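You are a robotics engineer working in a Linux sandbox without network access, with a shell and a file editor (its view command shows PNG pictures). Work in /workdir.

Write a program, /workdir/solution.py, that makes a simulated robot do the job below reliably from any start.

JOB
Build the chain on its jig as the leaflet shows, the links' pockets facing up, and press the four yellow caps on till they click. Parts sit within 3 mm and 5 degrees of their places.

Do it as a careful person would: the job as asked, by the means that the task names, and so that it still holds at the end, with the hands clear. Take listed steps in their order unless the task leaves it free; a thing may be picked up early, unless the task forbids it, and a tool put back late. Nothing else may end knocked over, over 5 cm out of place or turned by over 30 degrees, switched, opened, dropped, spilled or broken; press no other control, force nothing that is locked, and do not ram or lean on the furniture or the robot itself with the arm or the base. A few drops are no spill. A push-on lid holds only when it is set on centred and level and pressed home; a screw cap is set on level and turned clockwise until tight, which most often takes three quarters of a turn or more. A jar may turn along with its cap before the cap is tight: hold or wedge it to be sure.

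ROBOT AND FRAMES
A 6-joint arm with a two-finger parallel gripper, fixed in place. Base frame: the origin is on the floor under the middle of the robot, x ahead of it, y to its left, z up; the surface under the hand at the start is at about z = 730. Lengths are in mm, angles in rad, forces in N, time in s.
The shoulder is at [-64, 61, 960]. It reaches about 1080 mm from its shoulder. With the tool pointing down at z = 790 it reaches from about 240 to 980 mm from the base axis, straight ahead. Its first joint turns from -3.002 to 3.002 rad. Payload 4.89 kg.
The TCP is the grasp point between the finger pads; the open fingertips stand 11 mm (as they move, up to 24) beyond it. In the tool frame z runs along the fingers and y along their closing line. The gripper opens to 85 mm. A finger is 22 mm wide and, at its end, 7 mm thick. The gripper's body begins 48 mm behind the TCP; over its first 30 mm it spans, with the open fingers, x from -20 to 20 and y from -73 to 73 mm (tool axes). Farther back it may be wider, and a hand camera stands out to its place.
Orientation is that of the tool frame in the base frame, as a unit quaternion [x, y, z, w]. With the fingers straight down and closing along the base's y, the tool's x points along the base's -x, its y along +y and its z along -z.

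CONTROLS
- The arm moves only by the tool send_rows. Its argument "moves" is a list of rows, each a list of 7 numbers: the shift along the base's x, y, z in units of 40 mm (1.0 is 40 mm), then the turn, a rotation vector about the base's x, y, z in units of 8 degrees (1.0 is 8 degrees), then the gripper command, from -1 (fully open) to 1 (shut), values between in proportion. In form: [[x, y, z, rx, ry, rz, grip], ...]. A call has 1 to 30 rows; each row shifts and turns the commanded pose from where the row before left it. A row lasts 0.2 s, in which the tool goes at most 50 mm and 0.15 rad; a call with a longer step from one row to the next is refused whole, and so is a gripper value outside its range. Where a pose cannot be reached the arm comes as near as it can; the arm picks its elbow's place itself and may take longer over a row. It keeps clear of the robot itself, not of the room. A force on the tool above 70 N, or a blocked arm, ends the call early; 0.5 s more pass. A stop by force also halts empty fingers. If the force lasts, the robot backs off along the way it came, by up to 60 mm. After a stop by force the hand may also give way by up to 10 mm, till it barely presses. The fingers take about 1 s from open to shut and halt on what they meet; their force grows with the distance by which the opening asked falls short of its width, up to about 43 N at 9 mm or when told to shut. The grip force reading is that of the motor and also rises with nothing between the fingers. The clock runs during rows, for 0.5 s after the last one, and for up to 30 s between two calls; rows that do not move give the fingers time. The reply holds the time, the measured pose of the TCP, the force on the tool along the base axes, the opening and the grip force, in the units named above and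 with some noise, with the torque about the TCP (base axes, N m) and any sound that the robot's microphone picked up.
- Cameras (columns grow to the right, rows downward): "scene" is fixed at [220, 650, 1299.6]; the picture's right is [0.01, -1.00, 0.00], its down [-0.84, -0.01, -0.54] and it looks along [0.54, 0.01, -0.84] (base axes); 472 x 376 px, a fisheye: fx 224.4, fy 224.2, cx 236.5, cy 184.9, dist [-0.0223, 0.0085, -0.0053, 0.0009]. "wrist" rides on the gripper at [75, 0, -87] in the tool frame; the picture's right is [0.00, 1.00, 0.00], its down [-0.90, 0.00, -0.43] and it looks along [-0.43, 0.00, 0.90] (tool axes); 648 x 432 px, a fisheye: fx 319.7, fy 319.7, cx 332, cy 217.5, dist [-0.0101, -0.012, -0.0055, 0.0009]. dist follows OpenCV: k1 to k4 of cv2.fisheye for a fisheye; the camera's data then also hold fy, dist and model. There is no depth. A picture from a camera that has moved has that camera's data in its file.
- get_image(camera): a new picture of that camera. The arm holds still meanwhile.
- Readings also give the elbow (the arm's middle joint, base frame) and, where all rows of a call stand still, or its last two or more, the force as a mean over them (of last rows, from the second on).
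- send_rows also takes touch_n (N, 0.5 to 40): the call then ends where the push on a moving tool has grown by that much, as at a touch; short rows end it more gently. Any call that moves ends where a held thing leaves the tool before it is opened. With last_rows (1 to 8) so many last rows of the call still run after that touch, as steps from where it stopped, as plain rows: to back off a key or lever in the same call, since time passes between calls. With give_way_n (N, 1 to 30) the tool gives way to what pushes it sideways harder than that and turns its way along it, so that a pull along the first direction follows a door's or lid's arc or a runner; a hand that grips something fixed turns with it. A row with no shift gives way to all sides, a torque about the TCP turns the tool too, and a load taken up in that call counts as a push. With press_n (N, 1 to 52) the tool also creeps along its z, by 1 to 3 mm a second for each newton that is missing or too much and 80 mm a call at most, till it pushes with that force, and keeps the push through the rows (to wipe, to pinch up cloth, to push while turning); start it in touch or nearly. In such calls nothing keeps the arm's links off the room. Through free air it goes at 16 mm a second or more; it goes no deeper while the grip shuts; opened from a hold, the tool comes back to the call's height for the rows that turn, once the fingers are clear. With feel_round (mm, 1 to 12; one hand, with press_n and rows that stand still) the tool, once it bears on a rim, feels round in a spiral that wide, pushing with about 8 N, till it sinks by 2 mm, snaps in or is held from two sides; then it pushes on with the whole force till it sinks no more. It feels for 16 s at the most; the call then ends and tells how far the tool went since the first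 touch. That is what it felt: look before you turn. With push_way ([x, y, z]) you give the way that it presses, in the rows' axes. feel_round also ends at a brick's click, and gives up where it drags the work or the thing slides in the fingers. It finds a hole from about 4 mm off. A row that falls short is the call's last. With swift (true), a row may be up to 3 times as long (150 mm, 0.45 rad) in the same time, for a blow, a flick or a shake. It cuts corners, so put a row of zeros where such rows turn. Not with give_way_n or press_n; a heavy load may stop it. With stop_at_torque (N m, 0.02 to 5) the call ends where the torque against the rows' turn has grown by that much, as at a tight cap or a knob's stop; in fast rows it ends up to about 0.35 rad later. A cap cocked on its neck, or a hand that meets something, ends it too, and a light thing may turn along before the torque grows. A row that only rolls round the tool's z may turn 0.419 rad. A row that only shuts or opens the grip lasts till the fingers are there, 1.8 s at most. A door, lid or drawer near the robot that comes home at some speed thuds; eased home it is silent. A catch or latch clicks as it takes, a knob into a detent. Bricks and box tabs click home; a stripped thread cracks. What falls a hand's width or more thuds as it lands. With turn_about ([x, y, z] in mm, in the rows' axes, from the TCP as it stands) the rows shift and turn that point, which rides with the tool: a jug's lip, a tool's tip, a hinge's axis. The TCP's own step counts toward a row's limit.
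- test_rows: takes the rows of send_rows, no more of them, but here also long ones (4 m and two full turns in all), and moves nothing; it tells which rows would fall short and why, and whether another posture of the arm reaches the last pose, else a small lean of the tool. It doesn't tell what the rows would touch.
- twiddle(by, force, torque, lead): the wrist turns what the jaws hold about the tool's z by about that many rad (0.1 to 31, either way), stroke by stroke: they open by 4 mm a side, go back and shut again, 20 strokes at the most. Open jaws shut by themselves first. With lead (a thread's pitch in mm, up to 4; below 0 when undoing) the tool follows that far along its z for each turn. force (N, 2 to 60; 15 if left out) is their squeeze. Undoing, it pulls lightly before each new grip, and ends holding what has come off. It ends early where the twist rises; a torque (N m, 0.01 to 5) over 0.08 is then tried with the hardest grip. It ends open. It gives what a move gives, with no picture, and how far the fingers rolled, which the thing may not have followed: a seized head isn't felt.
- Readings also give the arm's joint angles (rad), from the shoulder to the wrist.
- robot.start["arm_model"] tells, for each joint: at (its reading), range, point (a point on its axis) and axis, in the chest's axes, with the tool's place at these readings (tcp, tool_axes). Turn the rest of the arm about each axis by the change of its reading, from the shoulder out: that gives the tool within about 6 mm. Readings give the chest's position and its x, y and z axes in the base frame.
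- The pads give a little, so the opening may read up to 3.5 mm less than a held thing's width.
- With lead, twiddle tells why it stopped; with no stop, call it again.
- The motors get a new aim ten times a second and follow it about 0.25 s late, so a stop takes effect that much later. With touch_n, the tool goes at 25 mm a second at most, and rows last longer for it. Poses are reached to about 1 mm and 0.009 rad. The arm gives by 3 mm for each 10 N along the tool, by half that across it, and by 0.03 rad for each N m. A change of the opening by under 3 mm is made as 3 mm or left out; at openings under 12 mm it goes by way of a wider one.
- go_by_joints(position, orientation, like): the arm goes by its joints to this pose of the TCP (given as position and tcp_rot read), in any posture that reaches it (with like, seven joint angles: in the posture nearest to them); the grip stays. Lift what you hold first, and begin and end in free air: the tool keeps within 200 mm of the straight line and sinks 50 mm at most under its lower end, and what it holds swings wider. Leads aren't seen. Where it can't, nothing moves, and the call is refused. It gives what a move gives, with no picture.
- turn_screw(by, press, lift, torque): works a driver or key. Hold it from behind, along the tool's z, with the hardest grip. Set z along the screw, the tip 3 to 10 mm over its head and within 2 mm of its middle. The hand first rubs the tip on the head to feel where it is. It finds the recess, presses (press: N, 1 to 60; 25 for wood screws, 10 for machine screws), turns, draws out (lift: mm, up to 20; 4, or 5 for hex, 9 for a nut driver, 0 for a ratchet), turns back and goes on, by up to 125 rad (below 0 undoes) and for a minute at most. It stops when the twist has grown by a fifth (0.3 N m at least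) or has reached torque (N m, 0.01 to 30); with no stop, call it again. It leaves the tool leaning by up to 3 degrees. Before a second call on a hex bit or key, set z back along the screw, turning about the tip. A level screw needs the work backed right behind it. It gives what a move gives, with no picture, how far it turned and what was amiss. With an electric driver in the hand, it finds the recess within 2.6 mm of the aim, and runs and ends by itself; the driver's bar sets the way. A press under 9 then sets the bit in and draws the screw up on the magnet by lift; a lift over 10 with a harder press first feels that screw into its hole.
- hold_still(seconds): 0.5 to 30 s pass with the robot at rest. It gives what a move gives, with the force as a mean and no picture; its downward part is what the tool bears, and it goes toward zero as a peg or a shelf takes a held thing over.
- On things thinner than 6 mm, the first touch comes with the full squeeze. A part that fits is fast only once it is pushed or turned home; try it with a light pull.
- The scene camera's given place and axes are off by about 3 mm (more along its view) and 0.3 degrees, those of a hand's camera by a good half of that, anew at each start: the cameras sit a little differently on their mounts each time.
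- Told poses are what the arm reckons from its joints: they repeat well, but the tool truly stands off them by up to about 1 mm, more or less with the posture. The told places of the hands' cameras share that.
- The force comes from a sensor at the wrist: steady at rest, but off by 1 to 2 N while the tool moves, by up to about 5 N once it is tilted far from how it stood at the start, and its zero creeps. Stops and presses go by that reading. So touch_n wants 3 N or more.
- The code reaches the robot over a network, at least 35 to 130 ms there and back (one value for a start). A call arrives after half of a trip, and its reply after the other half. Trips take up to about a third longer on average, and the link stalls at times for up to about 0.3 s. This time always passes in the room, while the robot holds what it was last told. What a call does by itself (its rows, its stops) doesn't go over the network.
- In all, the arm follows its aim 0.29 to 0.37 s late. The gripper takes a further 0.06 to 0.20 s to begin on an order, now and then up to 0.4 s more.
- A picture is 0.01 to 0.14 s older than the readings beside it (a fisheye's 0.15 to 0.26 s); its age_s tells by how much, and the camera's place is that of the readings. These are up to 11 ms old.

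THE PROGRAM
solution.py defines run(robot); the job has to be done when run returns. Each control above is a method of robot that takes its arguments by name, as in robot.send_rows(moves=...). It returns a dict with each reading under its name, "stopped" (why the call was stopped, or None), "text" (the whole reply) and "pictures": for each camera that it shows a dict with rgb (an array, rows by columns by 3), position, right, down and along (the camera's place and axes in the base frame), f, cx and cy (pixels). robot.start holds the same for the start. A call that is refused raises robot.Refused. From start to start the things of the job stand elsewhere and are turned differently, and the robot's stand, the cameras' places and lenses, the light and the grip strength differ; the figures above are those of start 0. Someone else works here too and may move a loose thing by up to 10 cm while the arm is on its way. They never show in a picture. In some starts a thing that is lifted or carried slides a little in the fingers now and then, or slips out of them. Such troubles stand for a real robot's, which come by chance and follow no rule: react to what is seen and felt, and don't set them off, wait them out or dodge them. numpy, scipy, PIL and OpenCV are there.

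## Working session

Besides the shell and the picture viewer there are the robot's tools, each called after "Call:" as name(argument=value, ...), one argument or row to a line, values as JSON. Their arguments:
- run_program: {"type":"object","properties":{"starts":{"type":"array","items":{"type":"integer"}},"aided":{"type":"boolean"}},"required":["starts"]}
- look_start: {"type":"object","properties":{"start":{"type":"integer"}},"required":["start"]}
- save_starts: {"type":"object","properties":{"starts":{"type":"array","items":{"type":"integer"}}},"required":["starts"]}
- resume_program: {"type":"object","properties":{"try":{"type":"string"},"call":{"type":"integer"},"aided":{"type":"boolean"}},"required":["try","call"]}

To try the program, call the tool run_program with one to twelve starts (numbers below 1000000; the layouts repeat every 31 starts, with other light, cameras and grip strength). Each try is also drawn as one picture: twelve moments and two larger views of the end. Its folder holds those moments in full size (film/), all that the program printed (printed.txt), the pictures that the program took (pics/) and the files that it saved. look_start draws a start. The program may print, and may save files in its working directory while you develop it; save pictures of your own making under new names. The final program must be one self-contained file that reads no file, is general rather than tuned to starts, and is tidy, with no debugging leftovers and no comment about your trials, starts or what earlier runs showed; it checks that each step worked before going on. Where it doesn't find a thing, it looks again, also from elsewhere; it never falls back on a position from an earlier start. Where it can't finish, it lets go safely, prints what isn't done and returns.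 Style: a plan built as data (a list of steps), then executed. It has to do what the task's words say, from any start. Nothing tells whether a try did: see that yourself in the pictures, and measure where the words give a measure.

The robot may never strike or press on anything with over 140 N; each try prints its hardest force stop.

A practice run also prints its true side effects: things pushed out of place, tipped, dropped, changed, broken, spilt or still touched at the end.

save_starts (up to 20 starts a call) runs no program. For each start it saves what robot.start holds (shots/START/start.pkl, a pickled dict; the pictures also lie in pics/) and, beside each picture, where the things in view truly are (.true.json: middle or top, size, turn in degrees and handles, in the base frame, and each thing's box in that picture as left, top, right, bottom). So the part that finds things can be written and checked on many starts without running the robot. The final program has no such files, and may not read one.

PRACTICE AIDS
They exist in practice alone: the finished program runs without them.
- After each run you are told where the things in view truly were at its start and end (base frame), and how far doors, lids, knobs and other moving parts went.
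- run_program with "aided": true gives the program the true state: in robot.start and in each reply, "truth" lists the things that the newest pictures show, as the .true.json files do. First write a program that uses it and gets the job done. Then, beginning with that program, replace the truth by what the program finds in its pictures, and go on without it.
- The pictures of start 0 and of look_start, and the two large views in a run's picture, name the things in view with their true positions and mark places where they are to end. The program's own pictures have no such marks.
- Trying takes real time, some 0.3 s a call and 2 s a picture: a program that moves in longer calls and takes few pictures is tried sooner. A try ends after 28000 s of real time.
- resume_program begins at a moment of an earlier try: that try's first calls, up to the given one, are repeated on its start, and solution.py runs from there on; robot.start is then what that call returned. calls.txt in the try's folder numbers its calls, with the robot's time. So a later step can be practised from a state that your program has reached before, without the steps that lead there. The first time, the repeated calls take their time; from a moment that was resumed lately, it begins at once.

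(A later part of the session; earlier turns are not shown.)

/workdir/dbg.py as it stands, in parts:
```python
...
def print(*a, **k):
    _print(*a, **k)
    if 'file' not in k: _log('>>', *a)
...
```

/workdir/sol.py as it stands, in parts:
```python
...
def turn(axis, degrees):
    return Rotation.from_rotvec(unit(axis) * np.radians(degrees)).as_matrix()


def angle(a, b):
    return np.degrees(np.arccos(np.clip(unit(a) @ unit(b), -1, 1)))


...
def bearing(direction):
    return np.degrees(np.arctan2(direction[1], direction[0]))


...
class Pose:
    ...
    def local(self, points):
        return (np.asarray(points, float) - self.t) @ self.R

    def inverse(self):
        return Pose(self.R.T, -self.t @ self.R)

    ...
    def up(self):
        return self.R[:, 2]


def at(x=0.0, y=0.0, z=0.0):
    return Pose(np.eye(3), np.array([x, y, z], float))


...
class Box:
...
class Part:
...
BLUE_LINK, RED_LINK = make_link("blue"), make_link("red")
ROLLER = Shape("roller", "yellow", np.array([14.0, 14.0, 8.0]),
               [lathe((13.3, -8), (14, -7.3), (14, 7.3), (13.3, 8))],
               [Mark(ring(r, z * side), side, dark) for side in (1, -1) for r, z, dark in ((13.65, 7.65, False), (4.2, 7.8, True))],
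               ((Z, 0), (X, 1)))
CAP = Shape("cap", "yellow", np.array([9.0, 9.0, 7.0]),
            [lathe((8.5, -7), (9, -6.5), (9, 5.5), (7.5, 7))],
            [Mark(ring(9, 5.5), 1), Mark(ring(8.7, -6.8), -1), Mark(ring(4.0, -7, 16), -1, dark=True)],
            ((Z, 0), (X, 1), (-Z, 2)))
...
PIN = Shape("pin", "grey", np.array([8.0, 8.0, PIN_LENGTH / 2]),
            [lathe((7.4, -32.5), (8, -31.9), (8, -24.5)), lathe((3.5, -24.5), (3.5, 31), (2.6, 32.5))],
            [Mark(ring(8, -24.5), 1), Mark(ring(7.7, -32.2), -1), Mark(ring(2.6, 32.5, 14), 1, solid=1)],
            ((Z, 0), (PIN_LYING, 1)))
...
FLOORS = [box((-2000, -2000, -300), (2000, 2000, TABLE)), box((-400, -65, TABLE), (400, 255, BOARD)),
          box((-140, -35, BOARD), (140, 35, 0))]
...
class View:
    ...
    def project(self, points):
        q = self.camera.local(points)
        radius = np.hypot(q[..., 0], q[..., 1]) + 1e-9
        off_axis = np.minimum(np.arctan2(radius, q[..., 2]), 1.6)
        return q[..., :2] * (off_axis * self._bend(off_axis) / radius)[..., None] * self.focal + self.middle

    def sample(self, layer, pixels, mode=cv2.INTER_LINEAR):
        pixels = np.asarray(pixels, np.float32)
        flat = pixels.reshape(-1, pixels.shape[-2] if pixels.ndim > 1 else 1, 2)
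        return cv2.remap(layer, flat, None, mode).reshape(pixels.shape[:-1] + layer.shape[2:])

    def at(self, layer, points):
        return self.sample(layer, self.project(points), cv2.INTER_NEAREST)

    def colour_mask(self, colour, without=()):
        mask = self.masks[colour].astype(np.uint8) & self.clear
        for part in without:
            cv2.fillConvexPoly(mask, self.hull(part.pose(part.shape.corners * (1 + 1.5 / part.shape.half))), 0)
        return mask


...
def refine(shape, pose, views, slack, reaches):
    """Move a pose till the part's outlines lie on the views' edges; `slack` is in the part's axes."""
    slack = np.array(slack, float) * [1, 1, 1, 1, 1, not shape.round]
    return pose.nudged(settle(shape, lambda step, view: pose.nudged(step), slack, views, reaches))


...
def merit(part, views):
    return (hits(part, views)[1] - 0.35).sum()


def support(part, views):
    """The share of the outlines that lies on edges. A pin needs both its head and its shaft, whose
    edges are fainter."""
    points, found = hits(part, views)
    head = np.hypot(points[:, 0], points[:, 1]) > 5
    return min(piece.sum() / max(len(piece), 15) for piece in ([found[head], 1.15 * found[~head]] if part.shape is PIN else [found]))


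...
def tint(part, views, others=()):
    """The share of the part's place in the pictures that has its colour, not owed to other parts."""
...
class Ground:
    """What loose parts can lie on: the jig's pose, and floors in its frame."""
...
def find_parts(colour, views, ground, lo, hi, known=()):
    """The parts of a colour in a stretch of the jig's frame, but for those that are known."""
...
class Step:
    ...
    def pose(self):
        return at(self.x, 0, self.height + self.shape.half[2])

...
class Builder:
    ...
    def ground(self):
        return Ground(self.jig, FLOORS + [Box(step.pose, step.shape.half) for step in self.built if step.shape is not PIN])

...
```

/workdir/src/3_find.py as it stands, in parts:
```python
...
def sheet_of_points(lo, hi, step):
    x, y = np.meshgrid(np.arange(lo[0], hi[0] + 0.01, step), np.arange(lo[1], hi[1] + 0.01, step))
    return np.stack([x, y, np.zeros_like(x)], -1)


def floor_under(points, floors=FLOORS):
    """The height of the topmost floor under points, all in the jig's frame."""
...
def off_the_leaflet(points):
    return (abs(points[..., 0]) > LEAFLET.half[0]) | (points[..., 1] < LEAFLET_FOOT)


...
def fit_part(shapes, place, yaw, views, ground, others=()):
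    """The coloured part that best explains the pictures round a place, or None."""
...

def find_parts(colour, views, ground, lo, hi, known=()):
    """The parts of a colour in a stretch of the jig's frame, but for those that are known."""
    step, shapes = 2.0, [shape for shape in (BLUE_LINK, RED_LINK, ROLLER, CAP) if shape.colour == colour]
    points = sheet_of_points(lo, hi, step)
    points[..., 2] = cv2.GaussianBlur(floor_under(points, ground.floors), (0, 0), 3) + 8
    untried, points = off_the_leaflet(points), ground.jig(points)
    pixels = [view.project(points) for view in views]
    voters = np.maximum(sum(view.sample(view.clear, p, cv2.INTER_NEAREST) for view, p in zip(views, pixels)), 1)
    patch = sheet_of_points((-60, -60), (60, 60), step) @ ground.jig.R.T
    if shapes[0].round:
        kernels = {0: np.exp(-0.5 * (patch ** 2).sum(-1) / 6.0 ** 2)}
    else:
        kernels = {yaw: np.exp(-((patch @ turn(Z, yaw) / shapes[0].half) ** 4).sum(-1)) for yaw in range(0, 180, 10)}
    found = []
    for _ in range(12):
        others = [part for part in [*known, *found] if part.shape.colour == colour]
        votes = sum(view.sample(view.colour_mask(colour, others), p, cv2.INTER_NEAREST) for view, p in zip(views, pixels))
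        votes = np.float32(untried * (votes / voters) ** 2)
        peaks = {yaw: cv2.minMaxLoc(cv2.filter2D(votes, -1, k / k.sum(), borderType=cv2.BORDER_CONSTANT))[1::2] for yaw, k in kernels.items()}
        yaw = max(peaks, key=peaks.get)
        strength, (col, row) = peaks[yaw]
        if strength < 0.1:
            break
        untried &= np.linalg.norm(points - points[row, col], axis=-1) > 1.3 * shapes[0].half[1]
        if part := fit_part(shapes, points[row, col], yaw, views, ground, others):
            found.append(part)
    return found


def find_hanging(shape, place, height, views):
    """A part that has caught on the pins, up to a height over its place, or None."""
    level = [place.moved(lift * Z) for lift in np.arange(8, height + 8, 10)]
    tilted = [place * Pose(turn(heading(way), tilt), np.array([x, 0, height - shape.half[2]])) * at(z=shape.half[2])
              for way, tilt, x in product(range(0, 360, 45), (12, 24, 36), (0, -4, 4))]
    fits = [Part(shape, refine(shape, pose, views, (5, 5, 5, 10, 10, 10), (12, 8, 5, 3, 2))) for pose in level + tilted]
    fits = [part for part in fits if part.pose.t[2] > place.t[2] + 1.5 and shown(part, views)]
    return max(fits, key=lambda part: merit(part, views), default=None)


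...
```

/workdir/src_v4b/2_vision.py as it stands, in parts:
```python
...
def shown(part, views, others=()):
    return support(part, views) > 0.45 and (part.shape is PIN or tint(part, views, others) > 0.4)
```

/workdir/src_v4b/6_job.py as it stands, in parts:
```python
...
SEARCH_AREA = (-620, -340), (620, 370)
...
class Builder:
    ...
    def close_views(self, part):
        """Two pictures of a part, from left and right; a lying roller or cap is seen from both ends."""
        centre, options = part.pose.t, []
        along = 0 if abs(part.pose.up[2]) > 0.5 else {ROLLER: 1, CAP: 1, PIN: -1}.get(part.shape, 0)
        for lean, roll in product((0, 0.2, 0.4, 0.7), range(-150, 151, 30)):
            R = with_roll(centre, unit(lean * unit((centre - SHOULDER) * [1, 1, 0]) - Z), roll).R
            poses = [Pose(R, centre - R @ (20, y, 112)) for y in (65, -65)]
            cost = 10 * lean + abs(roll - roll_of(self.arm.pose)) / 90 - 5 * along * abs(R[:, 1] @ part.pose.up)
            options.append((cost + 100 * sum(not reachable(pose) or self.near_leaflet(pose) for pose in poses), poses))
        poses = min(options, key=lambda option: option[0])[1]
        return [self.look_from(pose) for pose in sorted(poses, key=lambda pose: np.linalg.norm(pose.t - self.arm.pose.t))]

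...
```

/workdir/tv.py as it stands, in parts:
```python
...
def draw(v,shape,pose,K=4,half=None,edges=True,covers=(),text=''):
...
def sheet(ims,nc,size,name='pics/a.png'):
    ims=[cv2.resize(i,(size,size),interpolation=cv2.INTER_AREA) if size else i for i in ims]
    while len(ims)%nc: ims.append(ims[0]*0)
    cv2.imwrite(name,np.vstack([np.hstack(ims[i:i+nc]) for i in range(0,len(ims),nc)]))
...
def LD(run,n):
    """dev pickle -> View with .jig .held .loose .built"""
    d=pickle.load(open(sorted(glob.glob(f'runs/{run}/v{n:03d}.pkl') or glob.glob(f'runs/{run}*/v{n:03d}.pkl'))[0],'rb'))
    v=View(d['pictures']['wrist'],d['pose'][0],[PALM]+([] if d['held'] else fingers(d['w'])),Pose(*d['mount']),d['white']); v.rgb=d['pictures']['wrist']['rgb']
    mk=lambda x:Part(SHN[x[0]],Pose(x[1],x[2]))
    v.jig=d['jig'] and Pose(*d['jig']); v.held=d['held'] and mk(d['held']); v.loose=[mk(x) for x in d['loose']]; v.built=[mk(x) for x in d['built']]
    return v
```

View /workdir/pics/a.png

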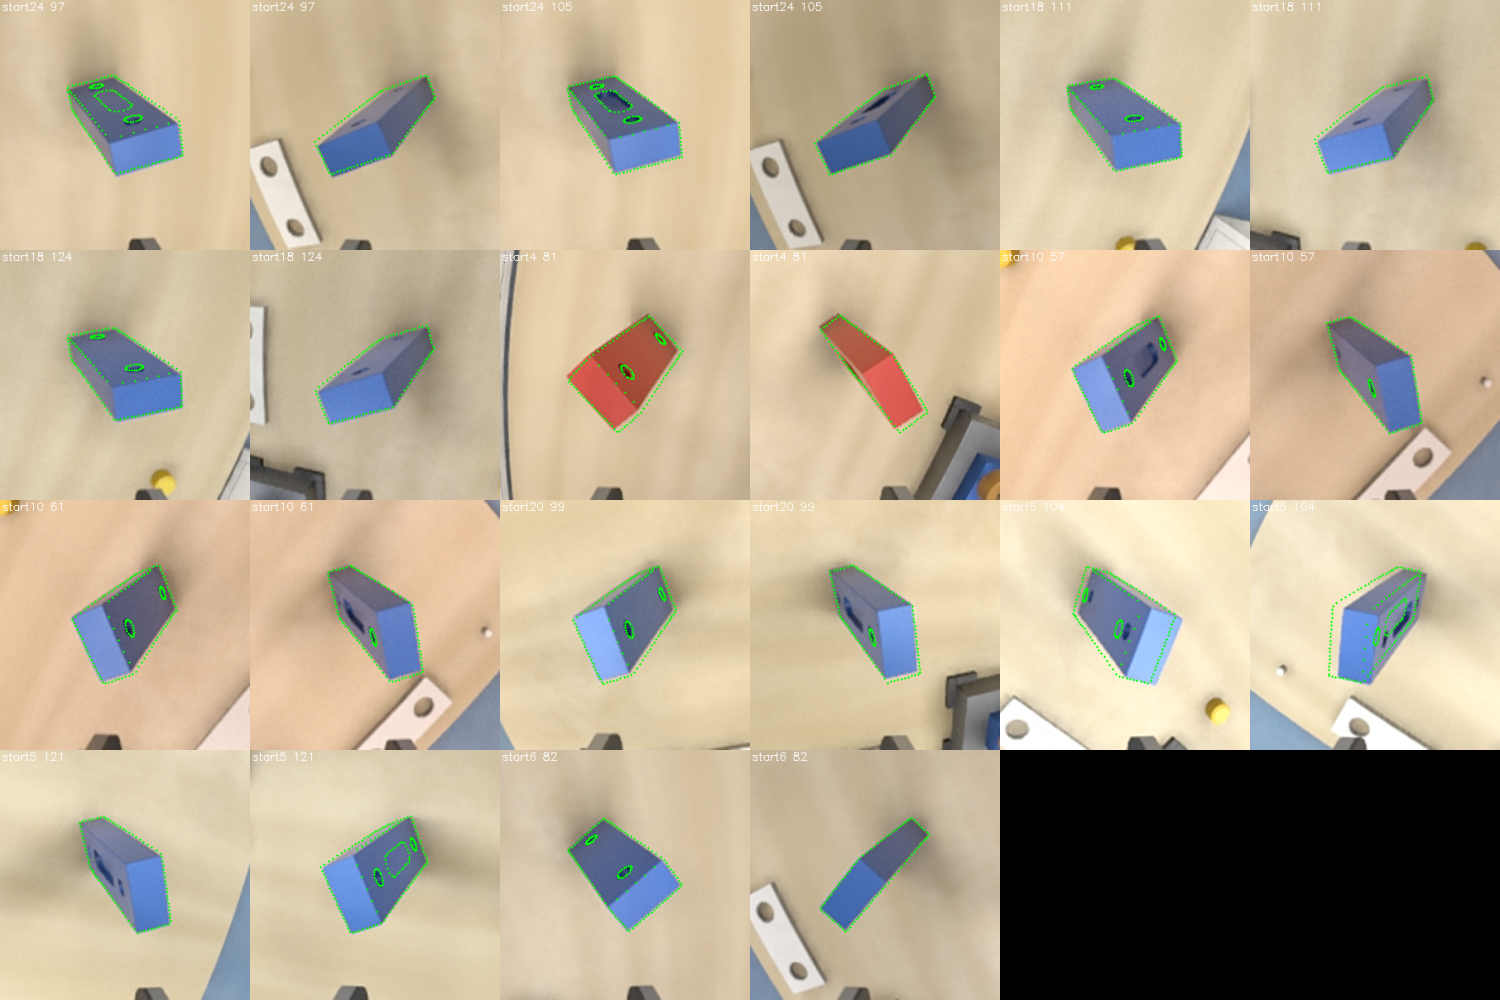

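```bash
cd /workdir && for r in 015_start10:545,650 013_start24:585,700 014_start18:680,835; do echo $r; sed -n "${r#*:}p" runs/${r%:*}/log.txt | grep '>>\|measure\|survey\|  pick\|let_go\|DROP\|drag\|pic v' | sed 's/pin\[[^]]*\]T[0-9]* //g; s/cap\[[^]]*\]T[0-9]* //g; s/roller\[[^]]*\]T[0-9]* //g; s/  */ /g; s/c[0-9]* pic//' | cut -c1-150 | awk '/^ *v[0-9]/{printf "%s",$0; next}{print}' ; done
```

```text
015_start10:545,650
  v053 let_go blue link[-68. -0.2 39.9]T0
  v054 measure blue link[-351.5 145. -15.5]T4
  v055  v056 = measure True blue link[-350.6 143.7 -16.6]T180
 pick pitch 53 roll 110 open 46 tool [-341.9 142.8 0.1] held [-8. -0. 17.2] pitch -127.6 roll -0.0 rest (array([293.8, 70.4, 34.7]), 38)
 let_go blue link[279.9 79.9 26. ]T90
 measure blue link[279.9 79.9 26. ]T90
  v057  v058 = measure True blue link[279.6 80.2 26. ]T90
 pick pitch 30 roll 112 open 46 tool [266.8 88.9 36.9] held [-8. 0. 17.2] pitch 60.0 roll 0.0 rest (array([309.5, 82.8, -0.5]), 60)
 let_go blue link[319.8 80. -15.5]T0
 measure blue link[319.8 80. -15.5]T0
  v059  v060 = measure True blue link[319.5 79.8 -16. ]T180
 pick pitch 38 roll 65 open 46 tool [323.5 78.7 2.5] held [-8. 0. 17.2] pitch -142.5 roll -0.0 rest (array([295.2, 69.4, 30.1]), 53)
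 let_go blue link[279.7 80.5 26. ]T90
 measure blue link[279.7 80.5 26. ]T90
  v061  v062 = measure True blue link[279.8 81.5 26. ]T90
 pick pitch 30 roll 113 open 46 tool [269.3 88.8 24.2] held [-12. -0. 4.8] pitch 60.0 roll 0.0 rest (array([321.8, 79.5, -1.7]), 60)
 let_go blue link[320.3 80.4 -14.3]T0
013_start24:585,700
  v091  v092 = measure True blue link[-67.9 56. -16. ]T0
 measure blue link[383.2 202.1 -19.3]T8
  v093  v094 = measure True blue link[381.3 201.4 -16.7]T178
 pick pitch 38 roll 34 open 46 tool [376.7 199.4 3. ] held [ 8. 0. 18.7] pitch 142.2 roll -0.0 rest (array([-260.4, 101.7, 31.1]), 52)
 let_go blue link[-279. 100.2 26.2]T90
 measure blue link[-67.9 56. -16. ]T0
  v095  v096 = measure True blue link[-67.8 55.7 -16. ]T0
 measure blue link[-279. 100.2 26.2]T90
  v097  v098 = measure True blue link[-277.7 100.3 26. ]T90
 pick pitch 30 roll 113 open 46 tool [-293.1 98.1 36.9] held [-8. 0. 17.2] pitch 60.0 roll 0.0 rest (array([-289.2, 101. , -0.5]), 60)
 let_go blue link[-300.6 100.6 -14.3]T0
 measure blue link[-67.8 55.7 -16. ]T0
  v099  v100 = measure True blue link[-67.5 56. -16. ]T0
 measure blue link[-300.6 100.6 -14.3]T0
  v101  v102 = measure True blue link[-300. 100.8 -16. ]T180
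 pick pitch 38 roll -83 open 46 tool [-295.9 101.1 2.5] held [ 8. 0. 17.2] pitch 142.5 roll -0.0 rest (array([-261.6, 101.6, 30.1]), 52)
 let_go blue link[-279.7 100.2 27.2]T90
 measure blue link[-67.5 56. -16. ]T0
  v103  v104 = measure True blue link[-67.9 56. -16. ]T0
 measure blue link[-279.7 100.2 27.2]T90
  v105  v106 = measure True blue link[-279.5 100.4 26. ]T90
 pick pitch 30 roll 115 open 46 tool [-291.4 99.1 22.9] held [-12. -0. 3.3] pitch 60.0 roll 0.0 rest (array([-177.2, 161.3, -1.7]), 60)
 let_go blue link[-179.9 160.1 -13.3]T0
 measure blue link[-67.9 56. -16. ]T0
  v107  v108 = measure True blue link[-67.7 55.8 -16. ]T0
 measure blue link[-179.9 160.1 -13.3]T0
014_start18:680,835
  v108 measure blue link[-67.9 87.8 -16. ]T180
  v109  v110 = measure True blue link[-68.4 87.8 -16. ]T180
 pick pitch 30 roll -79 open 46 tool [-111.5 87.3 3.2] held [27.7 -0. 38.2] pitch -150.0 roll -0.0 rest (array([-297.4, 111.9, 69.1]), 60)
 let_go blue link[-279.4 120.6 26.3]T90
 measure blue link[-279.4 120.6 26.3]T90
  v111  v112 = measure True blue link[-278.7 121.5 24.6]T90
 pick pitch 53 roll 49 open 46 tool [-262.1 129.6 28.7] held [ 8. 0. 17.2] pitch -37.4 roll 0.0 rest (array([-303.7, 138.3, 2.5]), 37)
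 let_go blue link[-299.9 140. -14.8]T0
 measure blue link[-299.9 140. -14.8]T0
  v113  v114 = measure True blue link[-300.8 139.8 -16. ]T0
 pick pitch 0 roll 79 open 46 tool [-300.8 139.8 1.2] held [-0. -0. 17.2] pitch 0.0 roll 0.0 rest None
  v115 DROP blue link[67.8 23.1 84.5]T1
>> upper blue link onto pins 3 and 4: injected drop
  v116  v117  v118  v119 = survey 5 blue link[ 71.5 68.1 -16. ]T180 cap[416.4 81.2 -29. ]T0
 measure blue link[ 71.5 68.1 -16. ]T180
  v120  v121 = measure True blue link[ 70.7 68. -16. ]T180
 drag blue link[ 70.7 68. -16. ]T180 tool [69.7 64.1 15.7] by [ 7.8 29. 0. ]
 measure blue link[ 76.2 88.3 -16. ]T180
  v122  v123 = measure True blue link[ 78.6 95.5 -16. ]T180
 pick pitch 38 roll 55 open 46 tool [82.7 95.6 2.5] held [-8. -0. 17.2] pitch -142.5 roll 0.0 rest (array([-276.8, 92.2, 30.1]), 52)
 let_go blue link[-259.8 100.1 26.5]T90
 measure blue link[-259.8 100.1 26.5]T90
  v124  v125 = measure True blue link[-259.1 100.9 26. ]T90
 pick pitch 53 roll 48 open 46 tool [-242.4 108.8 30.1] held [ 8. -0. 17.2] pitch -37.5 roll 0.0 rest (array([-303.7, 138.3, 2.5]), 37)
 let_go blue link[-299.8 139.4 -15.4]T0
 measure blue link[-299.8 139.4 -15.4]T0
  v126
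```

```bash
cd /workdir && cat > t_pk.py <<'EOF'
from tv import *
np.set_printoptions(precision=1,suppress=True)
ims=[]
for run,n,place in (('015_start10',55,(-351,144,-16)),('013_start24',93,(382,202,-16)),('017_start24',8,(383,201,-16))):
    vs=[LD(run,n),LD(run,n+1)] if n>8 else [LD(run,n+1),LD(run,n+2)]; v=vs[0]; j=v.jig; place=np.array(place,float)
    others=[p for p in v.loose if np.linalg.norm(j.local(p.pose.t)-place)>20]+v.built
    for p in find_parts('blue',vs,Ground(j,FLOORS),place-75,place+75,others):
        q=Part(p.shape,p.pose*Pose(turn(X,180),np.zeros(3)))
        print(run,j.local(p.pose.t),angle(p.pose.up,Z),merit(p,vs),merit(q,vs))
        u=p if p.pose.up[2]>0 else q
        ims+=[draw(v,u.shape,u.pose,K=3,half=70,edges=True) for v in vs]
sheet(ims,4,None)
EOF
python3 t_pk.py
```

```text
015_start10 [-350.5  143.3  -16. ] 0.00011459347208369784 227.94903547333874 197.78863226938836
013_start24 [370.6 195.5 -16. ] 0.00011461573343250252 218.16651698585153 199.8511885801184
017_start24 [383.7 201.7 -20.3] 170.44476485575652 53.91743000464262 51.188179719425975
```

View /workdir/pics/a.png

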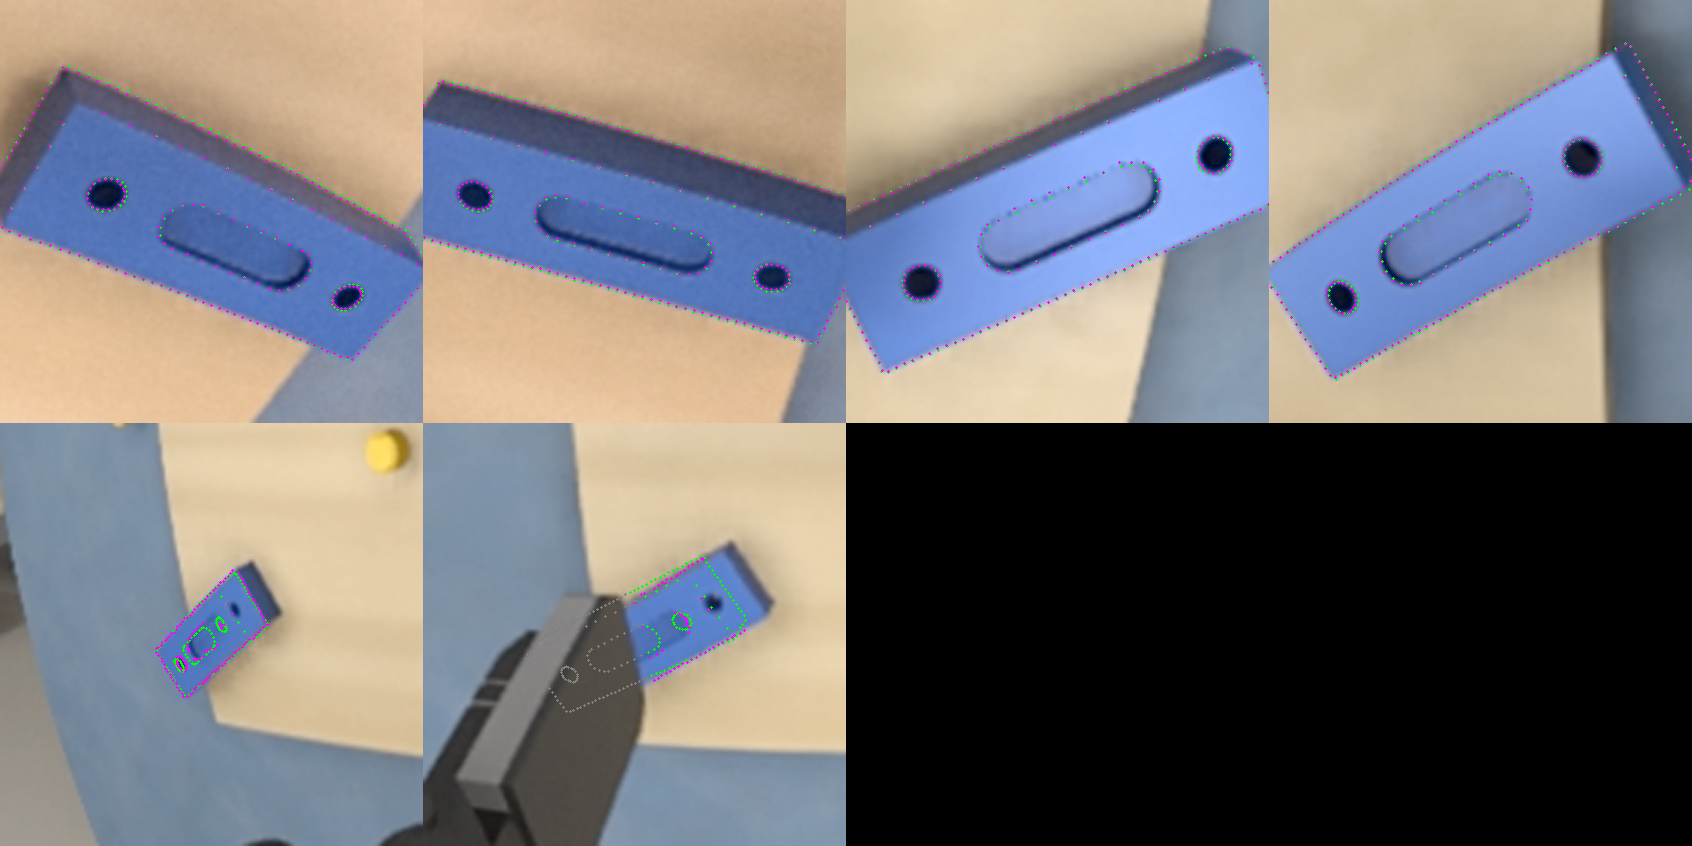

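```bash
cd /workdir && python3 - <<'EOF'
p='/workdir/src/3_find.py'; s=open(p).read()
old=s[s.index("    untried, points = off_the_leaflet(points), ground.jig(points)"):s.index("def find_hanging(")]
s=s.replace(old,'''    in_sight, points = off_the_leaflet(points), ground.jig(points)
    pixels = [view.project(points) for view in views]
    voters = np.maximum(sum(view.sample(view.clear, p, cv2.INTER_NEAREST) for view, p in zip(views, pixels)), 1)
    patch = sheet_of_points((-60, -60), (60, 60), step) @ ground.jig.R.T
    spot = {0: np.exp(-0.5 * (patch ** 2).sum(-1) / 6.0 ** 2)}
    bars = {yaw: np.exp(-((patch @ turn(Z, yaw) / shapes[0].half) ** 4).sum(-1)) for yaw in range(0, 180, 10)}
    found = []
    for kernels in [spot] if shapes[0].round else [bars, spot]:
        untried = in_sight.copy()
        for _ in range(12):
            others = [part for part in [*known, *found] if part.shape.colour == colour]
            votes = sum(view.sample(view.colour_mask(colour, others), p, cv2.INTER_NEAREST) for view, p in zip(views, pixels))
            votes = np.float32(untried * (votes / voters) ** 2)
            peaks = {yaw: cv2.minMaxLoc(cv2.filter2D(votes, -1, k / k.sum(), borderType=cv2.BORDER_CONSTANT))[1::2] for yaw, k in kernels.items()}
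            yaw = max(peaks, key=peaks.get)
            strength, (col, row) = peaks[yaw]
            if strength < (0.1 if shapes[0].round or kernels is bars else 0.5):
                break
            untried &= np.linalg.norm(points - points[row, col], axis=-1) > 1.3 * shapes[0].half[1]
            if part := fit_part(shapes, points[row, col], yaw, views, ground, others):
                found.append(part)
    return found


''')
open(p,'w').write(s)
EOF
./build.sh dbg.py; python3 t_end.py
```

```text
013_start24 97 prior [-279.   100.2   26.2] 140 base.n 0.28 |  10.1
013_start24 105 prior [-279.7  100.2   27.2] 140 base.n 0.29 |  2.5
014_start18 111 prior [-279.4  120.6   26.3] -20 base.n 0.22 |  9.7
014_start18 124 prior [-259.8  100.1   26.5] -20 base.n 0.22 |  9.8
014_start4 81 prior [159.4 140.5  27.1] 100 base.n 0.77 | [160.  142.4  26. ] 97 sup 0.84 merit 109 vs 99 10.3
015_start10 57 prior [279.9  79.9  26. ] 100 base.n 0.95 |  2.5
015_start10 61 prior [279.7  80.5  26. ] 100 base.n 0.96 |  1.7
017_start20 99 prior [-220.3  119.6   26.4] 140 base.n 0.96 |  1.8
017_start5 104 prior [-279.9   79.9   26.5] -20 base.n 0.97 |  10.0
017_start5 121 prior [-276.3   80.7   26.4] 160 base.n 0.96 |  2.7
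017_start6 82 prior [-259.1  100.4   26.5] -20 base.n 0.71 |  2.5
```

```bash
cd /workdir && cat > t_end2.py <<'EOF'
from tv import *
import re,time
np.set_printoptions(precision=2,suppress=True)
for f in sorted(glob.glob('runs/01[2-9]*/log.txt')+glob.glob('runs/02*/log.txt')):
    L=open(f).read().split('\n')
    for i,l in enumerate(L):
        if re.match(r'  measure \w+ link.*T(8\d|9\d)$',l):
            run,n=f.split('/')[1],int(L[i+2].split('v')[-1]); vs=[LD(run,n),LD(run,n+1)]; v=vs[0]; j=v.jig
            part=[p for p in v.loose if not p.shape.round and abs(p.pose.up[2])<0.5][0]
            p=Part(part.shape,refine(part.shape,part.pose,vs,(0,6,6,15,0,0),(12,8,4,2)))
            o=f"{run} {n} sup {support(p,vs):.2f} tint {tint(p,vs):.2f} "
            for v in vs:
                for nrm,d in ((Z,8),(-Z,8),(Y,16),(-Y,16)):
                    if p.pose.local(v.camera.t)@nrm>d+25:
                        pts=p.pose(nrm*d+np.outer([-40,-20,20,40],X)+(11*Y if nrm[2] else 0))
                        o+=f" [a{np.median(v.at(v.redness,pts)):.2f} b{np.median(v.at(v.warmth,pts)):.2f} L{np.median(v.at(v.light,pts)):.0f}]"
            print(o)
EOF
python3 t_end2.py
```

```text
013_start24 97 sup 0.79 tint 0.50  [a-0.09 b-0.30 L72] [a0.07 b-0.03 L108] [a-0.05 b-0.22 L69]
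013_start24 105 sup 0.83 tint 0.53  [a-0.09 b-0.30 L75] [a0.07 b-0.05 L108] [a-0.05 b-0.22 L57]
014_start18 111 sup 0.71 tint 0.53  [a-0.10 b-0.34 L90] [a0.04 b-0.12 L109] [a0.04 b-0.11 L116] [a-0.03 b-0.18 L79]
014_start18 124 sup 0.89 tint 0.56  [a-0.11 b-0.34 L83] [a0.03 b-0.13 L100] [a0.03 b-0.15 L101] [a-0.03 b-0.20 L68]
014_start4 81 sup 0.85 tint 0.95  [a0.91 b0.37 L72] [a0.78 b0.36 L83]
015_start10 57 sup 0.86 tint 0.47  [a-0.08 b-0.31 L74] [a-0.00 b-0.21 L90] [a-0.01 b-0.21 L70]
015_start10 61 sup 0.83 tint 0.45  [a-0.06 b-0.28 L66] [a0.03 b-0.15 L100] [a-0.02 b-0.17 L77]
017_start20 99 sup 0.82 tint 0.50  [a-0.12 b-0.32 L81] [a-0.01 b-0.22 L92] [a0.01 b-0.16 L92]
017_start5 104 sup 0.85 tint 0.45  [a-0.10 b-0.31 L94] [a0.01 b-0.18 L122] [a-0.01 b-0.15 L101]
017_start5 121 sup 0.76 tint 0.68  [a-0.00 b-0.18 L103] [a-0.03 b-0.21 L102] [a-0.15 b-0.39 L79]
017_start6 82 sup 0.91 tint 0.75  [a-0.15 b-0.38 L73] [a-0.05 b-0.23 L67]
```

```bash
cd /workdir && python3 - <<'EOF'
p='/workdir/src/3_find.py'; s=open(p).read()
old=s[s.index("def find_parts("):s.index("def find_hanging(")]
s=s.replace(old,'''def find_parts(colour, views, ground, lo, hi, known=()):
    """The parts of a colour in a stretch of the jig's frame, but for those that are known. The views
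    vote for places at the height of a lying part, and at that of the top of a standing link."""
    step, shapes = 2.0, [shape for shape in (BLUE_LINK, RED_LINK, ROLLER, CAP) if shape.colour == colour]
    floor = sheet_of_points(lo, hi, step)
    floor[..., 2] = cv2.GaussianBlur(floor_under(floor, ground.floors), (0, 0), 3)
    patch = sheet_of_points((-60, -60), (60, 60), step) @ ground.jig.R.T
    spot = {0: np.exp(-0.5 * (patch ** 2).sum(-1) / 6.0 ** 2)}
    bars = {yaw: np.exp(-((patch @ turn(Z, yaw) / shapes[0].half) ** 4).sum(-1)) for yaw in range(0, 180, 10)}
    found = []
    for height, kernels, least in [(8, spot, 0.1)] if shapes[0].round else [(8, bars, 0.1), (100, spot, 0.5)]:
        untried, points = off_the_leaflet(floor), ground.jig(floor + height * Z)
        pixels = [view.project(points) for view in views]
        voters = np.maximum(sum(view.sample(view.clear, p, cv2.INTER_NEAREST) for view, p in zip(views, pixels)), 1)
        for _ in range(12):
            others = [part for part in [*known, *found] if part.shape.colour == colour]
            votes = sum(view.sample(view.colour_mask(colour, others), p, cv2.INTER_NEAREST) for view, p in zip(views, pixels))
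            votes = np.float32(untried * (votes / voters) ** 2)
            peaks = {yaw: cv2.minMaxLoc(cv2.filter2D(votes, -1, k / k.sum(), borderType=cv2.BORDER_CONSTANT))[1::2] for yaw, k in kernels.items()}
            yaw = max(peaks, key=peaks.get)
            strength, (col, row) = peaks[yaw]
            if strength < least:
                break
            untried &= np.linalg.norm(points - points[row, col], axis=-1) > 1.3 * shapes[0].half[1]
            if part := fit_part(shapes, points[row, col], yaw, views, ground, others):
                found.append(part)
    return found


''')
open(p,'w').write(s)
p='/workdir/src/2_vision.py'; s=open(p).read()
s=s.replace("tint(part, views, others) > 0.4)","tint(part, views, others) > 0.3)")
open(p,'w').write(s)
p='/workdir/src/6_job.py'; s=open(p).read()
s=s.replace('''"""Two pictures of a part, from left and right; a lying roller or cap is seen from both ends."""''','''"""Two pictures of a part, from left and right; one that lies on its side shows both its faces."""''')
s=s.replace("along = 0 if abs(part.pose.up[2]) > 0.5 else {ROLLER: 1, CAP: 1, PIN: -1}.get(part.shape, 0)","along = 0 if abs(part.pose.up[2]) > 0.5 else -1 if part.shape is PIN else 1")
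open(p,'w').write(s)
EOF
./build.sh dbg.py; python3 t_end.py; cat > t_sv.py <<'EOF'
from tv import *
import sys,time
np.set_printoptions(precision=1,suppress=True)
# t_sv.py run n0 n1 : coloured survey
for a in sys.argv[1:]:
    run,n0,n1=a.split(':'); vs=[LD(run,n) for n in range(int(n0),int(n1)+1)]; v=vs[0]; j=v.jig; t0=time.time()
    g=Ground(j,FLOORS+[Box(j.inverse()*p.pose,p.shape.half) for p in v.built if p.shape is not PIN]); P=[]
    for c in ('blue','red'): P+=find_parts(c,vs,g,*SEARCH_AREA,v.built+P)
    print(a,round(time.time()-t0,1),[f"{p.shape.name}{j.local(p.pose.t)}T{angle(p.pose.up,Z):.0f} y{bearing(p.pose.up):.0f} s{support(p,vs):.2f}" for p in P])
EOF
python3 t_sv.py 017_start5:106:108 017_start5:109:114 017_start5:118:120 017_start24:8:10 017_start5:8:10
```

```text
013_start24 97 prior [-279.   100.2   26.2] 140 base.n 0.28 | [-277.7  100.3   26. ] -37 sup 0.89 merit 128 vs 117 10.7
013_start24 105 prior [-279.7  100.2   27.2] 140 base.n 0.29 | [-279.5  100.4   26. ] 141 sup 0.90 merit 146 vs 131 3.5
014_start18 111 prior [-279.4  120.6   26.3] -20 base.n 0.22 | [-278.7  121.5   24.6] -19 sup 0.80 merit 107 vs 97 10.7
014_start18 124 prior [-259.8  100.1   26.5] -20 base.n 0.22 | [-259.1  100.9   26. ] -20 sup 0.87 merit 125 vs 114 10.7
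014_start4 81 prior [159.4 140.5  27.1] 100 base.n 0.77 | [160.  142.4  26. ] 97 sup 0.84 merit 109 vs 99 10.2
015_start10 57 prior [279.9  79.9  26. ] 100 base.n 0.95 | [279.6  80.2  26. ] -79 sup 0.85 merit 133 vs 120 3.3
015_start10 61 prior [279.7  80.5  26. ] 100 base.n 0.96 | [279.8  81.5  26. ] 100 sup 0.84 merit 125 vs 115 2.6
017_start20 99 prior [-220.3  119.6   26.4] 140 base.n 0.96 | [-221.   120.7   26. ] 138 sup 0.87 merit 134 vs 124 2.7
017_start5 104 prior [-279.9   79.9   26.5] -20 base.n 0.97 |  10.4
017_start5 121 prior [-276.3   80.7   26.4] 160 base.n 0.96 | [-276.1   81.2   26. ] -20 sup 0.91 merit 132 vs 122 3.6
017_start6 82 prior [-259.1  100.4   26.5] -20 base.n 0.71 | [-259.2  100.    26. ] -20 sup 0.88 merit 119 vs 108 3.3
017_start5:106:108 29.4 ['blue link[-276.1   80.7   26. ]T90 y-21 s0.89']
017_start5:109:114 14.5 ['blue link[-275.9   80.7   26. ]T90 y-21 s0.81']
017_start5:118:120 9.0 ['blue link[-298.3   85.6   17.1]T92 y-22 s0.46']
017_start24:8:10 14.1 ['blue link[383.7 201.7 -20.3]T170 y-169 s0.58', 'blue link[-164.3  203.8  -16. ]T0 y170 s0.80', 'blue link[157.  179.3 -16. ]T0 y-32 s0.85', 'blue link[-270.1   89.5  -16. ]T0 y-148 s0.88', 'red link[-326.4  155.5  -16. ]T0 y-73 s0.85']
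017_start5:8:10 14.0 ['blue link[198.7  93.7 -16. ]T0 y-147 s0.90', 'blue link[ 85.3 175.8 -16. ]T0 y111 s0.79', 'blue link[269.  127.7 -16. ]T0 y14 s0.87', 'blue link[-239.8  148.6  -16. ]T0 y-163 s0.90', 'red link[-347.   111.4  -16. ]T0 y-14 s0.89']
```

```bash
cd /workdir && cat > t_e3.py <<'EOF'
from tv import *
import sol
np.set_printoptions(precision=2,suppress=True)
vs=[LD('017_start5',104),LD('017_start5',105)]; v=vs[0]; j=v.jig; g=Ground(j,FLOORS)
part=[p for p in v.loose if not p.shape.round][0]; others=[p for p in v.loose if p is not part]+v.built; place=j.local(part.pose.t)
p=fit_part([part.shape],part.pose.t,bearing(part.pose.R[:,0]),vs,g,others); print(p and (j.local(p.pose.t),bearing(p.pose.up),support(p,vs),tint(p,vs,others)))
t=Part(part.shape,refine(part.shape,part.pose,vs,(0,6,6,15,0,0),(12,8,4,2))); print(j.local(t.pose.t),tint(t,vs),tint(t,vs,others),support(t,vs))
f=sol.fit_part
def g2(shapes,place,*a): r=f(shapes,place,*a); print('  try',j.local(place),bool(r)); return r
sol.fit_part=g2
sol.find_parts('blue',vs,g,place-75,place+75,others)
sheet([np.uint8(v.rgb[:,:,::-1]*(0.4+0.6*v.colour_mask('blue',others)[...,None])) for v in vs],2,None)
EOF
python3 t_e3.py
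```

```text
(array([-276.21,   81.38,   26.  ]), np.float64(-21.65023605302643), np.float64(0.9058911165145418), np.float64(0.4493215175851565))
[-276.23   81.41   26.56] 0.45228215767634855 0.45228215767634855 0.8483848708016982
  try [-268.91   58.95  -16.  ] False
  try [-266.91   54.95  -16.  ] False
  try [-266.91   54.95  -16.  ] False
  try [-266.91   54.95  -16.  ] False
  try [-266.91   54.95  -16.  ] False
  try [-266.91   54.95  -16.  ] False
  try [-266.91   54.95  -16.  ] False
  try [-266.91   54.95  -16.  ] False
  try [-266.91   54.95  -16.  ] False
  try [-266.91   54.95  -16.  ] False
  try [-266.91   54.95  -16.  ] False
  try [-266.91   54.95  -16.  ] False
```

View /workdir/pics/a.png

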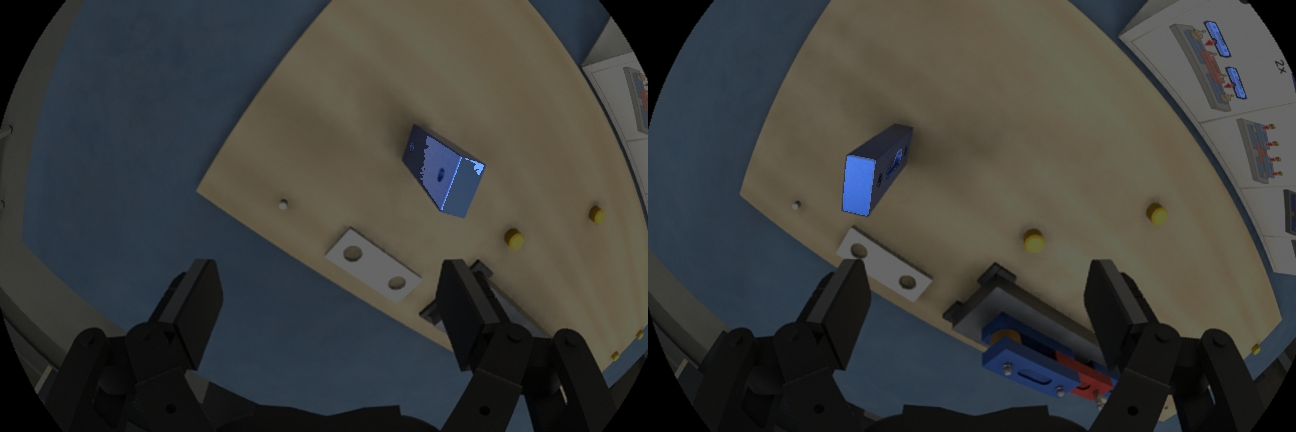

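```bash
cd /workdir && python3 - <<'EOF'
p='/workdir/src/3_find.py'; s=open(p).read()
s=s.replace('''            peaks = {yaw: cv2.minMaxLoc(cv2.filter2D(votes, -1, k / k.sum(), borderType=cv2.BORDER_CONSTANT))[1::2] for yaw, k in kernels.items()}
''','''            peaks = {yaw: cv2.minMaxLoc(untried * cv2.filter2D(votes, -1, k / k.sum(), borderType=cv2.BORDER_CONSTANT))[1::2]
                     for yaw, k in kernels.items()}
''')
s=s.replace("for height, kernels, least in [(8, spot, 0.1)] if shapes[0].round else [(8, bars, 0.1), (100, spot, 0.5)]:","for height, kernels, least in [(8, spot, 0.1)] if shapes[0].round else [(100, spot, 0.6), (8, bars, 0.1), (100, spot, 0.2)]:")
open(p,'w').write(s)
EOF
./build.sh dbg.py; python3 t_end.py; python3 t_sv.py 017_start5:106:108 017_start5:109:114 017_start5:118:120 017_start24:8:10 017_start5:8:10
```

```text
013_start24 97 prior [-279.   100.2   26.2] 140 base.n 0.28 | [-277.7  100.3   26. ] -37 sup 0.89 merit 128 vs 117 1.0
013_start24 105 prior [-279.7  100.2   27.2] 140 base.n 0.29 | [-279.5  100.4   26. ] 141 sup 0.90 merit 146 vs 131 1.0
014_start18 111 prior [-279.4  120.6   26.3] -20 base.n 0.22 | [-278.7  121.5   24.6] -19 sup 0.80 merit 107 vs 97 0.9
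014_start18 124 prior [-259.8  100.1   26.5] -20 base.n 0.22 | [-259.1  100.9   26. ] -20 sup 0.87 merit 125 vs 114 0.9
014_start4 81 prior [159.4 140.5  27.1] 100 base.n 0.77 | [160.  142.4  26. ] 97 sup 0.84 merit 109 vs 99 0.9
015_start10 57 prior [279.9  79.9  26. ] 100 base.n 0.95 | [279.6  80.2  26. ] -79 sup 0.85 merit 133 vs 120 0.9
015_start10 61 prior [279.7  80.5  26. ] 100 base.n 0.96 | [279.8  81.5  26. ] 100 sup 0.84 merit 125 vs 115 0.9
017_start20 99 prior [-220.3  119.6   26.4] 140 base.n 0.96 | [-221.   120.7   26. ] 138 sup 0.87 merit 134 vs 124 0.9
017_start5 104 prior [-279.9   79.9   26.5] -20 base.n 0.97 | [-276.2   81.3   25.9] -22 sup 0.91 merit 144 vs 134 2.5
017_start5 121 prior [-276.3   80.7   26.4] 160 base.n 0.96 | [-276.1   81.2   26. ] -20 sup 0.91 merit 132 vs 122 0.9
017_start6 82 prior [-259.1  100.4   26.5] -20 base.n 0.71 | [-259.2  100.    26. ] -20 sup 0.88 merit 119 vs 108 0.9
017_start5:106:108 4.2 ['blue link[-276.1   80.7   26. ]T90 y-21 s0.89']
017_start5:109:114 8.3 ['blue link[-275.9   80.7   26. ]T90 y-21 s0.81']
017_start5:118:120 4.2 ['blue link[-276.3   80.7   26. ]T90 y-21 s0.89']
017_start24:8:10 13.5 ['blue link[383.7 201.7 -20.3]T170 y-169 s0.58', 'blue link[-164.3  203.8  -16. ]T0 y170 s0.80', 'blue link[157.  179.3 -16. ]T0 y-32 s0.85', 'blue link[-270.1   89.5  -16. ]T0 y-148 s0.88', 'red link[-326.4  155.5  -16. ]T0 y-73 s0.85']
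017_start5:8:10 21.8 ['blue link[198.7  93.7 -16. ]T0 y-147 s0.90', 'blue link[ 85.3 175.8 -16. ]T0 y111 s0.79', 'blue link[269.  127.7 -16. ]T0 y14 s0.87', 'blue link[-239.8  148.6  -16. ]T0 y-163 s0.90', 'red link[-347.   111.4  -16. ]T0 y-14 s0.89']
```

```bash
cd /workdir && python3 - <<'EOF'
p='/workdir/src/3_find.py'; s=open(p).read()
s=s.replace("for height, kernels, least in [(8, spot, 0.1)] if shapes[0].round else [(100, spot, 0.6), (8, bars, 0.1), (100, spot, 0.2)]:","for height, kernels, least in [(8, spot, 0.1)] if shapes[0].round else [(8, bars, 0.1), (100, spot, 0.2)]:")
open(p,'w').write(s)
EOF
./build.sh dbg.py; python3 t_end.py | cut -c1-130; cat t_find.py | head -30; sed -n '1171,1400p' runs/017_start5/log.txt | grep '>>\|measure\|survey\|pick\|let_go\|DROP\|drag\|inspect\|snap\|in_place' | sed 's/  */ /g' | cut -c1-150
```

```text
013_start24 97 prior [-279.   100.2   26.2] 140 base.n 0.28 | [-277.7  100.3   26. ] -37 sup 0.89 merit 128 vs 117 3.3
013_start24 105 prior [-279.7  100.2   27.2] 140 base.n 0.29 | [-279.5  100.4   26. ] 141 sup 0.90 merit 146 vs 131 3.4
014_start18 111 prior [-279.4  120.6   26.3] -20 base.n 0.22 | [-278.7  121.5   24.6] -19 sup 0.80 merit 107 vs 97 3.3
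014_start18 124 prior [-259.8  100.1   26.5] -20 base.n 0.22 | [-259.1  100.9   26. ] -20 sup 0.87 merit 125 vs 114 3.4
014_start4 81 prior [159.4 140.5  27.1] 100 base.n 0.77 | [160.1 142.6  26.6] 97 sup 0.88 merit 118 vs 108 2.6
015_start10 57 prior [279.9  79.9  26. ] 100 base.n 0.95 | [279.6  80.2  26. ] -79 sup 0.85 merit 133 vs 120 3.4
015_start10 61 prior [279.7  80.5  26. ] 100 base.n 0.96 | [279.8  81.5  26. ] 100 sup 0.84 merit 125 vs 115 2.6
017_start20 99 prior [-220.3  119.6   26.4] 140 base.n 0.96 | [-221.   120.7   26. ] 138 sup 0.87 merit 134 vs 124 2.5
017_start5 104 prior [-279.9   79.9   26.5] -20 base.n 0.97 | [-276.2   81.3   25.9] -22 sup 0.91 merit 144 vs 134 2.5
017_start5 121 prior [-276.3   80.7   26.4] 160 base.n 0.96 | [-276.1   81.2   26. ] -20 sup 0.91 merit 132 vs 122 3.4
017_start6 82 prior [-259.1  100.4   26.5] -20 base.n 0.71 | [-259.2  100.    26. ] -20 sup 0.88 merit 119 vs 108 3.5
from tv import *
import time,sys
np.set_printoptions(precision=2,suppress=True,linewidth=200)
NM={'blue link':'blue link','red link':'red link','roller':'bronze roller','cap':'pin cap'}
def cmp(p,T):
    t=min(T,key=lambda t:np.linalg.norm(np.array(t['centre'])-p.pose.t))
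    return f"{p.shape.name:9s} {p.pose.t} err {p.pose.t-t['centre']} tilt {angle(p.pose.up,Z):.0f}/{t['tilt']}"+('' if NM[p.shape.name]==t['name'] else ' WRONG '+t['name']),t
for d in sorted(glob.glob('runs/008*')):
    if len(sys.argv)>1 and d[-2:] not in sys.argv[1:]: continue
    T=pickle.load(open(d+'/truth.pk','rb'))
    t0=time.time(); jig=find_jig(LV(d+'/00_first.pkl')); t1=time.time()
    cal=sorted(glob.glob(d+'/*cal.pkl'))
    jig2,mount,white=calibrate(jig,[LV(f) for f in cal]); t2=time.time()
    dm=CAMERA.inverse()*mount
    print(d,jig.t,jig2.t,np.degrees(np.arctan2(*jig2.R[1::-1,0])).round(2),mount.t-CAMERA.t,np.degrees(Rotation.from_matrix(dm.R).as_rotvec()),white,[round(support(JIG,jig2,[LV(f,mount)]),2) for f in cal],round(t1-t0,1),round(t2-t1,1))
    pickle.dump((jig2,mount,white),open(d+'/cal.pk','wb'))
    vs=[LV(f,mount,white) for f in sorted(glob.glob(d+'/*survey.pkl'))]
    t0=time.time(); P=[p for c in ('blue','red','yellow') for p in find_parts(c,vs,jig2,(-520,-260),(520,360))]
    print(' n',len(P),'time',round(time.time()-t0,1))
    for p in P:
        s,t=cmp(p,T); bad=np.abs(p.pose.t-t['centre']).max()>2 or abs(angle(p.pose.up,Z)-(t['tilt'] or 0))>5 or 'WRONG' in s
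        if bad or t['tilt']: print('   ',s,'sup %.2f tint %.2f'%(support(p.shape,p.pose,vs),tint(p.shape,p.pose,vs)),'BAD' if bad else '')
 = measure True cap[-200.6 100.2 -15. ]T90
 pick pitch 45 roll -75 open 32 tool [-217.5 99. 1.9] held [-0. -0. 23.9] pitch -45.0 roll 0.0 rest (array([-295.3, 72.8, 1.9]), 45)
 = pick [-0.3 -0. 23.5] pitch -45.0 roll 0.0
 c885 t1828 n28 d[-73.9 37.1 99.9] -> [-230.1 95.1 106.7] w0.0 F[0.6, 1.7, -0.7] heard: thud stopped in row 8: the held thing left the tool; the comma
>> cap onto pin 4: the cap slipped out of the fingers
 = in_place False cap102 n2 off [0.2 0.5 0. ] sup 0.16 tint 0.00
 = in_place True cap-102 n1 off [-0.2 0.7 -0. ] sup 0.95 tint 0.95
 = in_place True cap-34 n1 off [ 0.2 0.5 -0. ] sup 0.96 tint 0.99
 = in_place True cap34 n1 off [0.7 1.1 0.1] sup 0.96 tint 0.99
 = survey 1 cap[-227.5 112.3 -17. ]T0
 measure cap[-227.5 112.3 -17. ]T0
 = measure True cap[-227.4 112.9 -17. ]T0
 pick pitch 0 roll 4 open 32 tool [-227.4 112.9 1.9] held [ 0. 0. 18.9] pitch -0.0 roll 0.0 rest None
 = pick [-0.2 0. 19.7] pitch -0.0 roll 0.0
>> cap onto pin 4: the cap can't be made out in the fingers
 let_go cap[-239.8 80.9 -17.2]T0
 = in_place False cap102 n2 off [-0.1 0.8 0.1] sup 0.19 tint 0.00
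 = in_place True cap-102 n1 off [-0.4 0.4 -0.1] sup 0.95 tint 0.96
 = in_place True cap-34 n1 off [0. 0.3 0. ] sup 0.94 tint 0.99
 = in_place True cap34 n1 off [0.5 0.8 0.1] sup 0.95 tint 1.00
 = survey 1 cap[-244.2 84.9 -17. ]T0
 measure cap[-244.2 84.9 -17. ]T0
 = measure True cap[-244.2 84.9 -17. ]T0
 pick pitch 0 roll 6 open 32 tool [-244.2 84.9 1.9] held [-0. 0. 18.9] pitch -0.0 roll 0.0 rest None
 = pick [-0.4 -0. 19.2] pitch -0.0 roll 0.0
 = inspect sup 0.83 [-0.8 0.2 19.4] pitch 0.1 roll 0.0 
 c951 t1968 n20 d[0. 0. 0.] {'press_n': 35} -> [102.1 1. 71.7] w17.2 F[-3.9, -2.1, 34.8] mean force: [-3.43, -1.84, 30.99] heard: snap
 let_go cap[102.9 1.2 52.4]T0
 = in_place True cap-102 n1 off [-0.2 0.5 -0.1] sup 0.94 tint 0.95
 = in_place True cap-34 n1 off [0.2 0.3 0. ] sup 0.96 tint 0.98
 = in_place True cap34 n1 off [0.6 0.7 0.1] sup 0.96 tint 0.99
 = in_place True cap102 n1 off [ 0.7 0.3 -0. ] sup 0.93 tint 0.96
```

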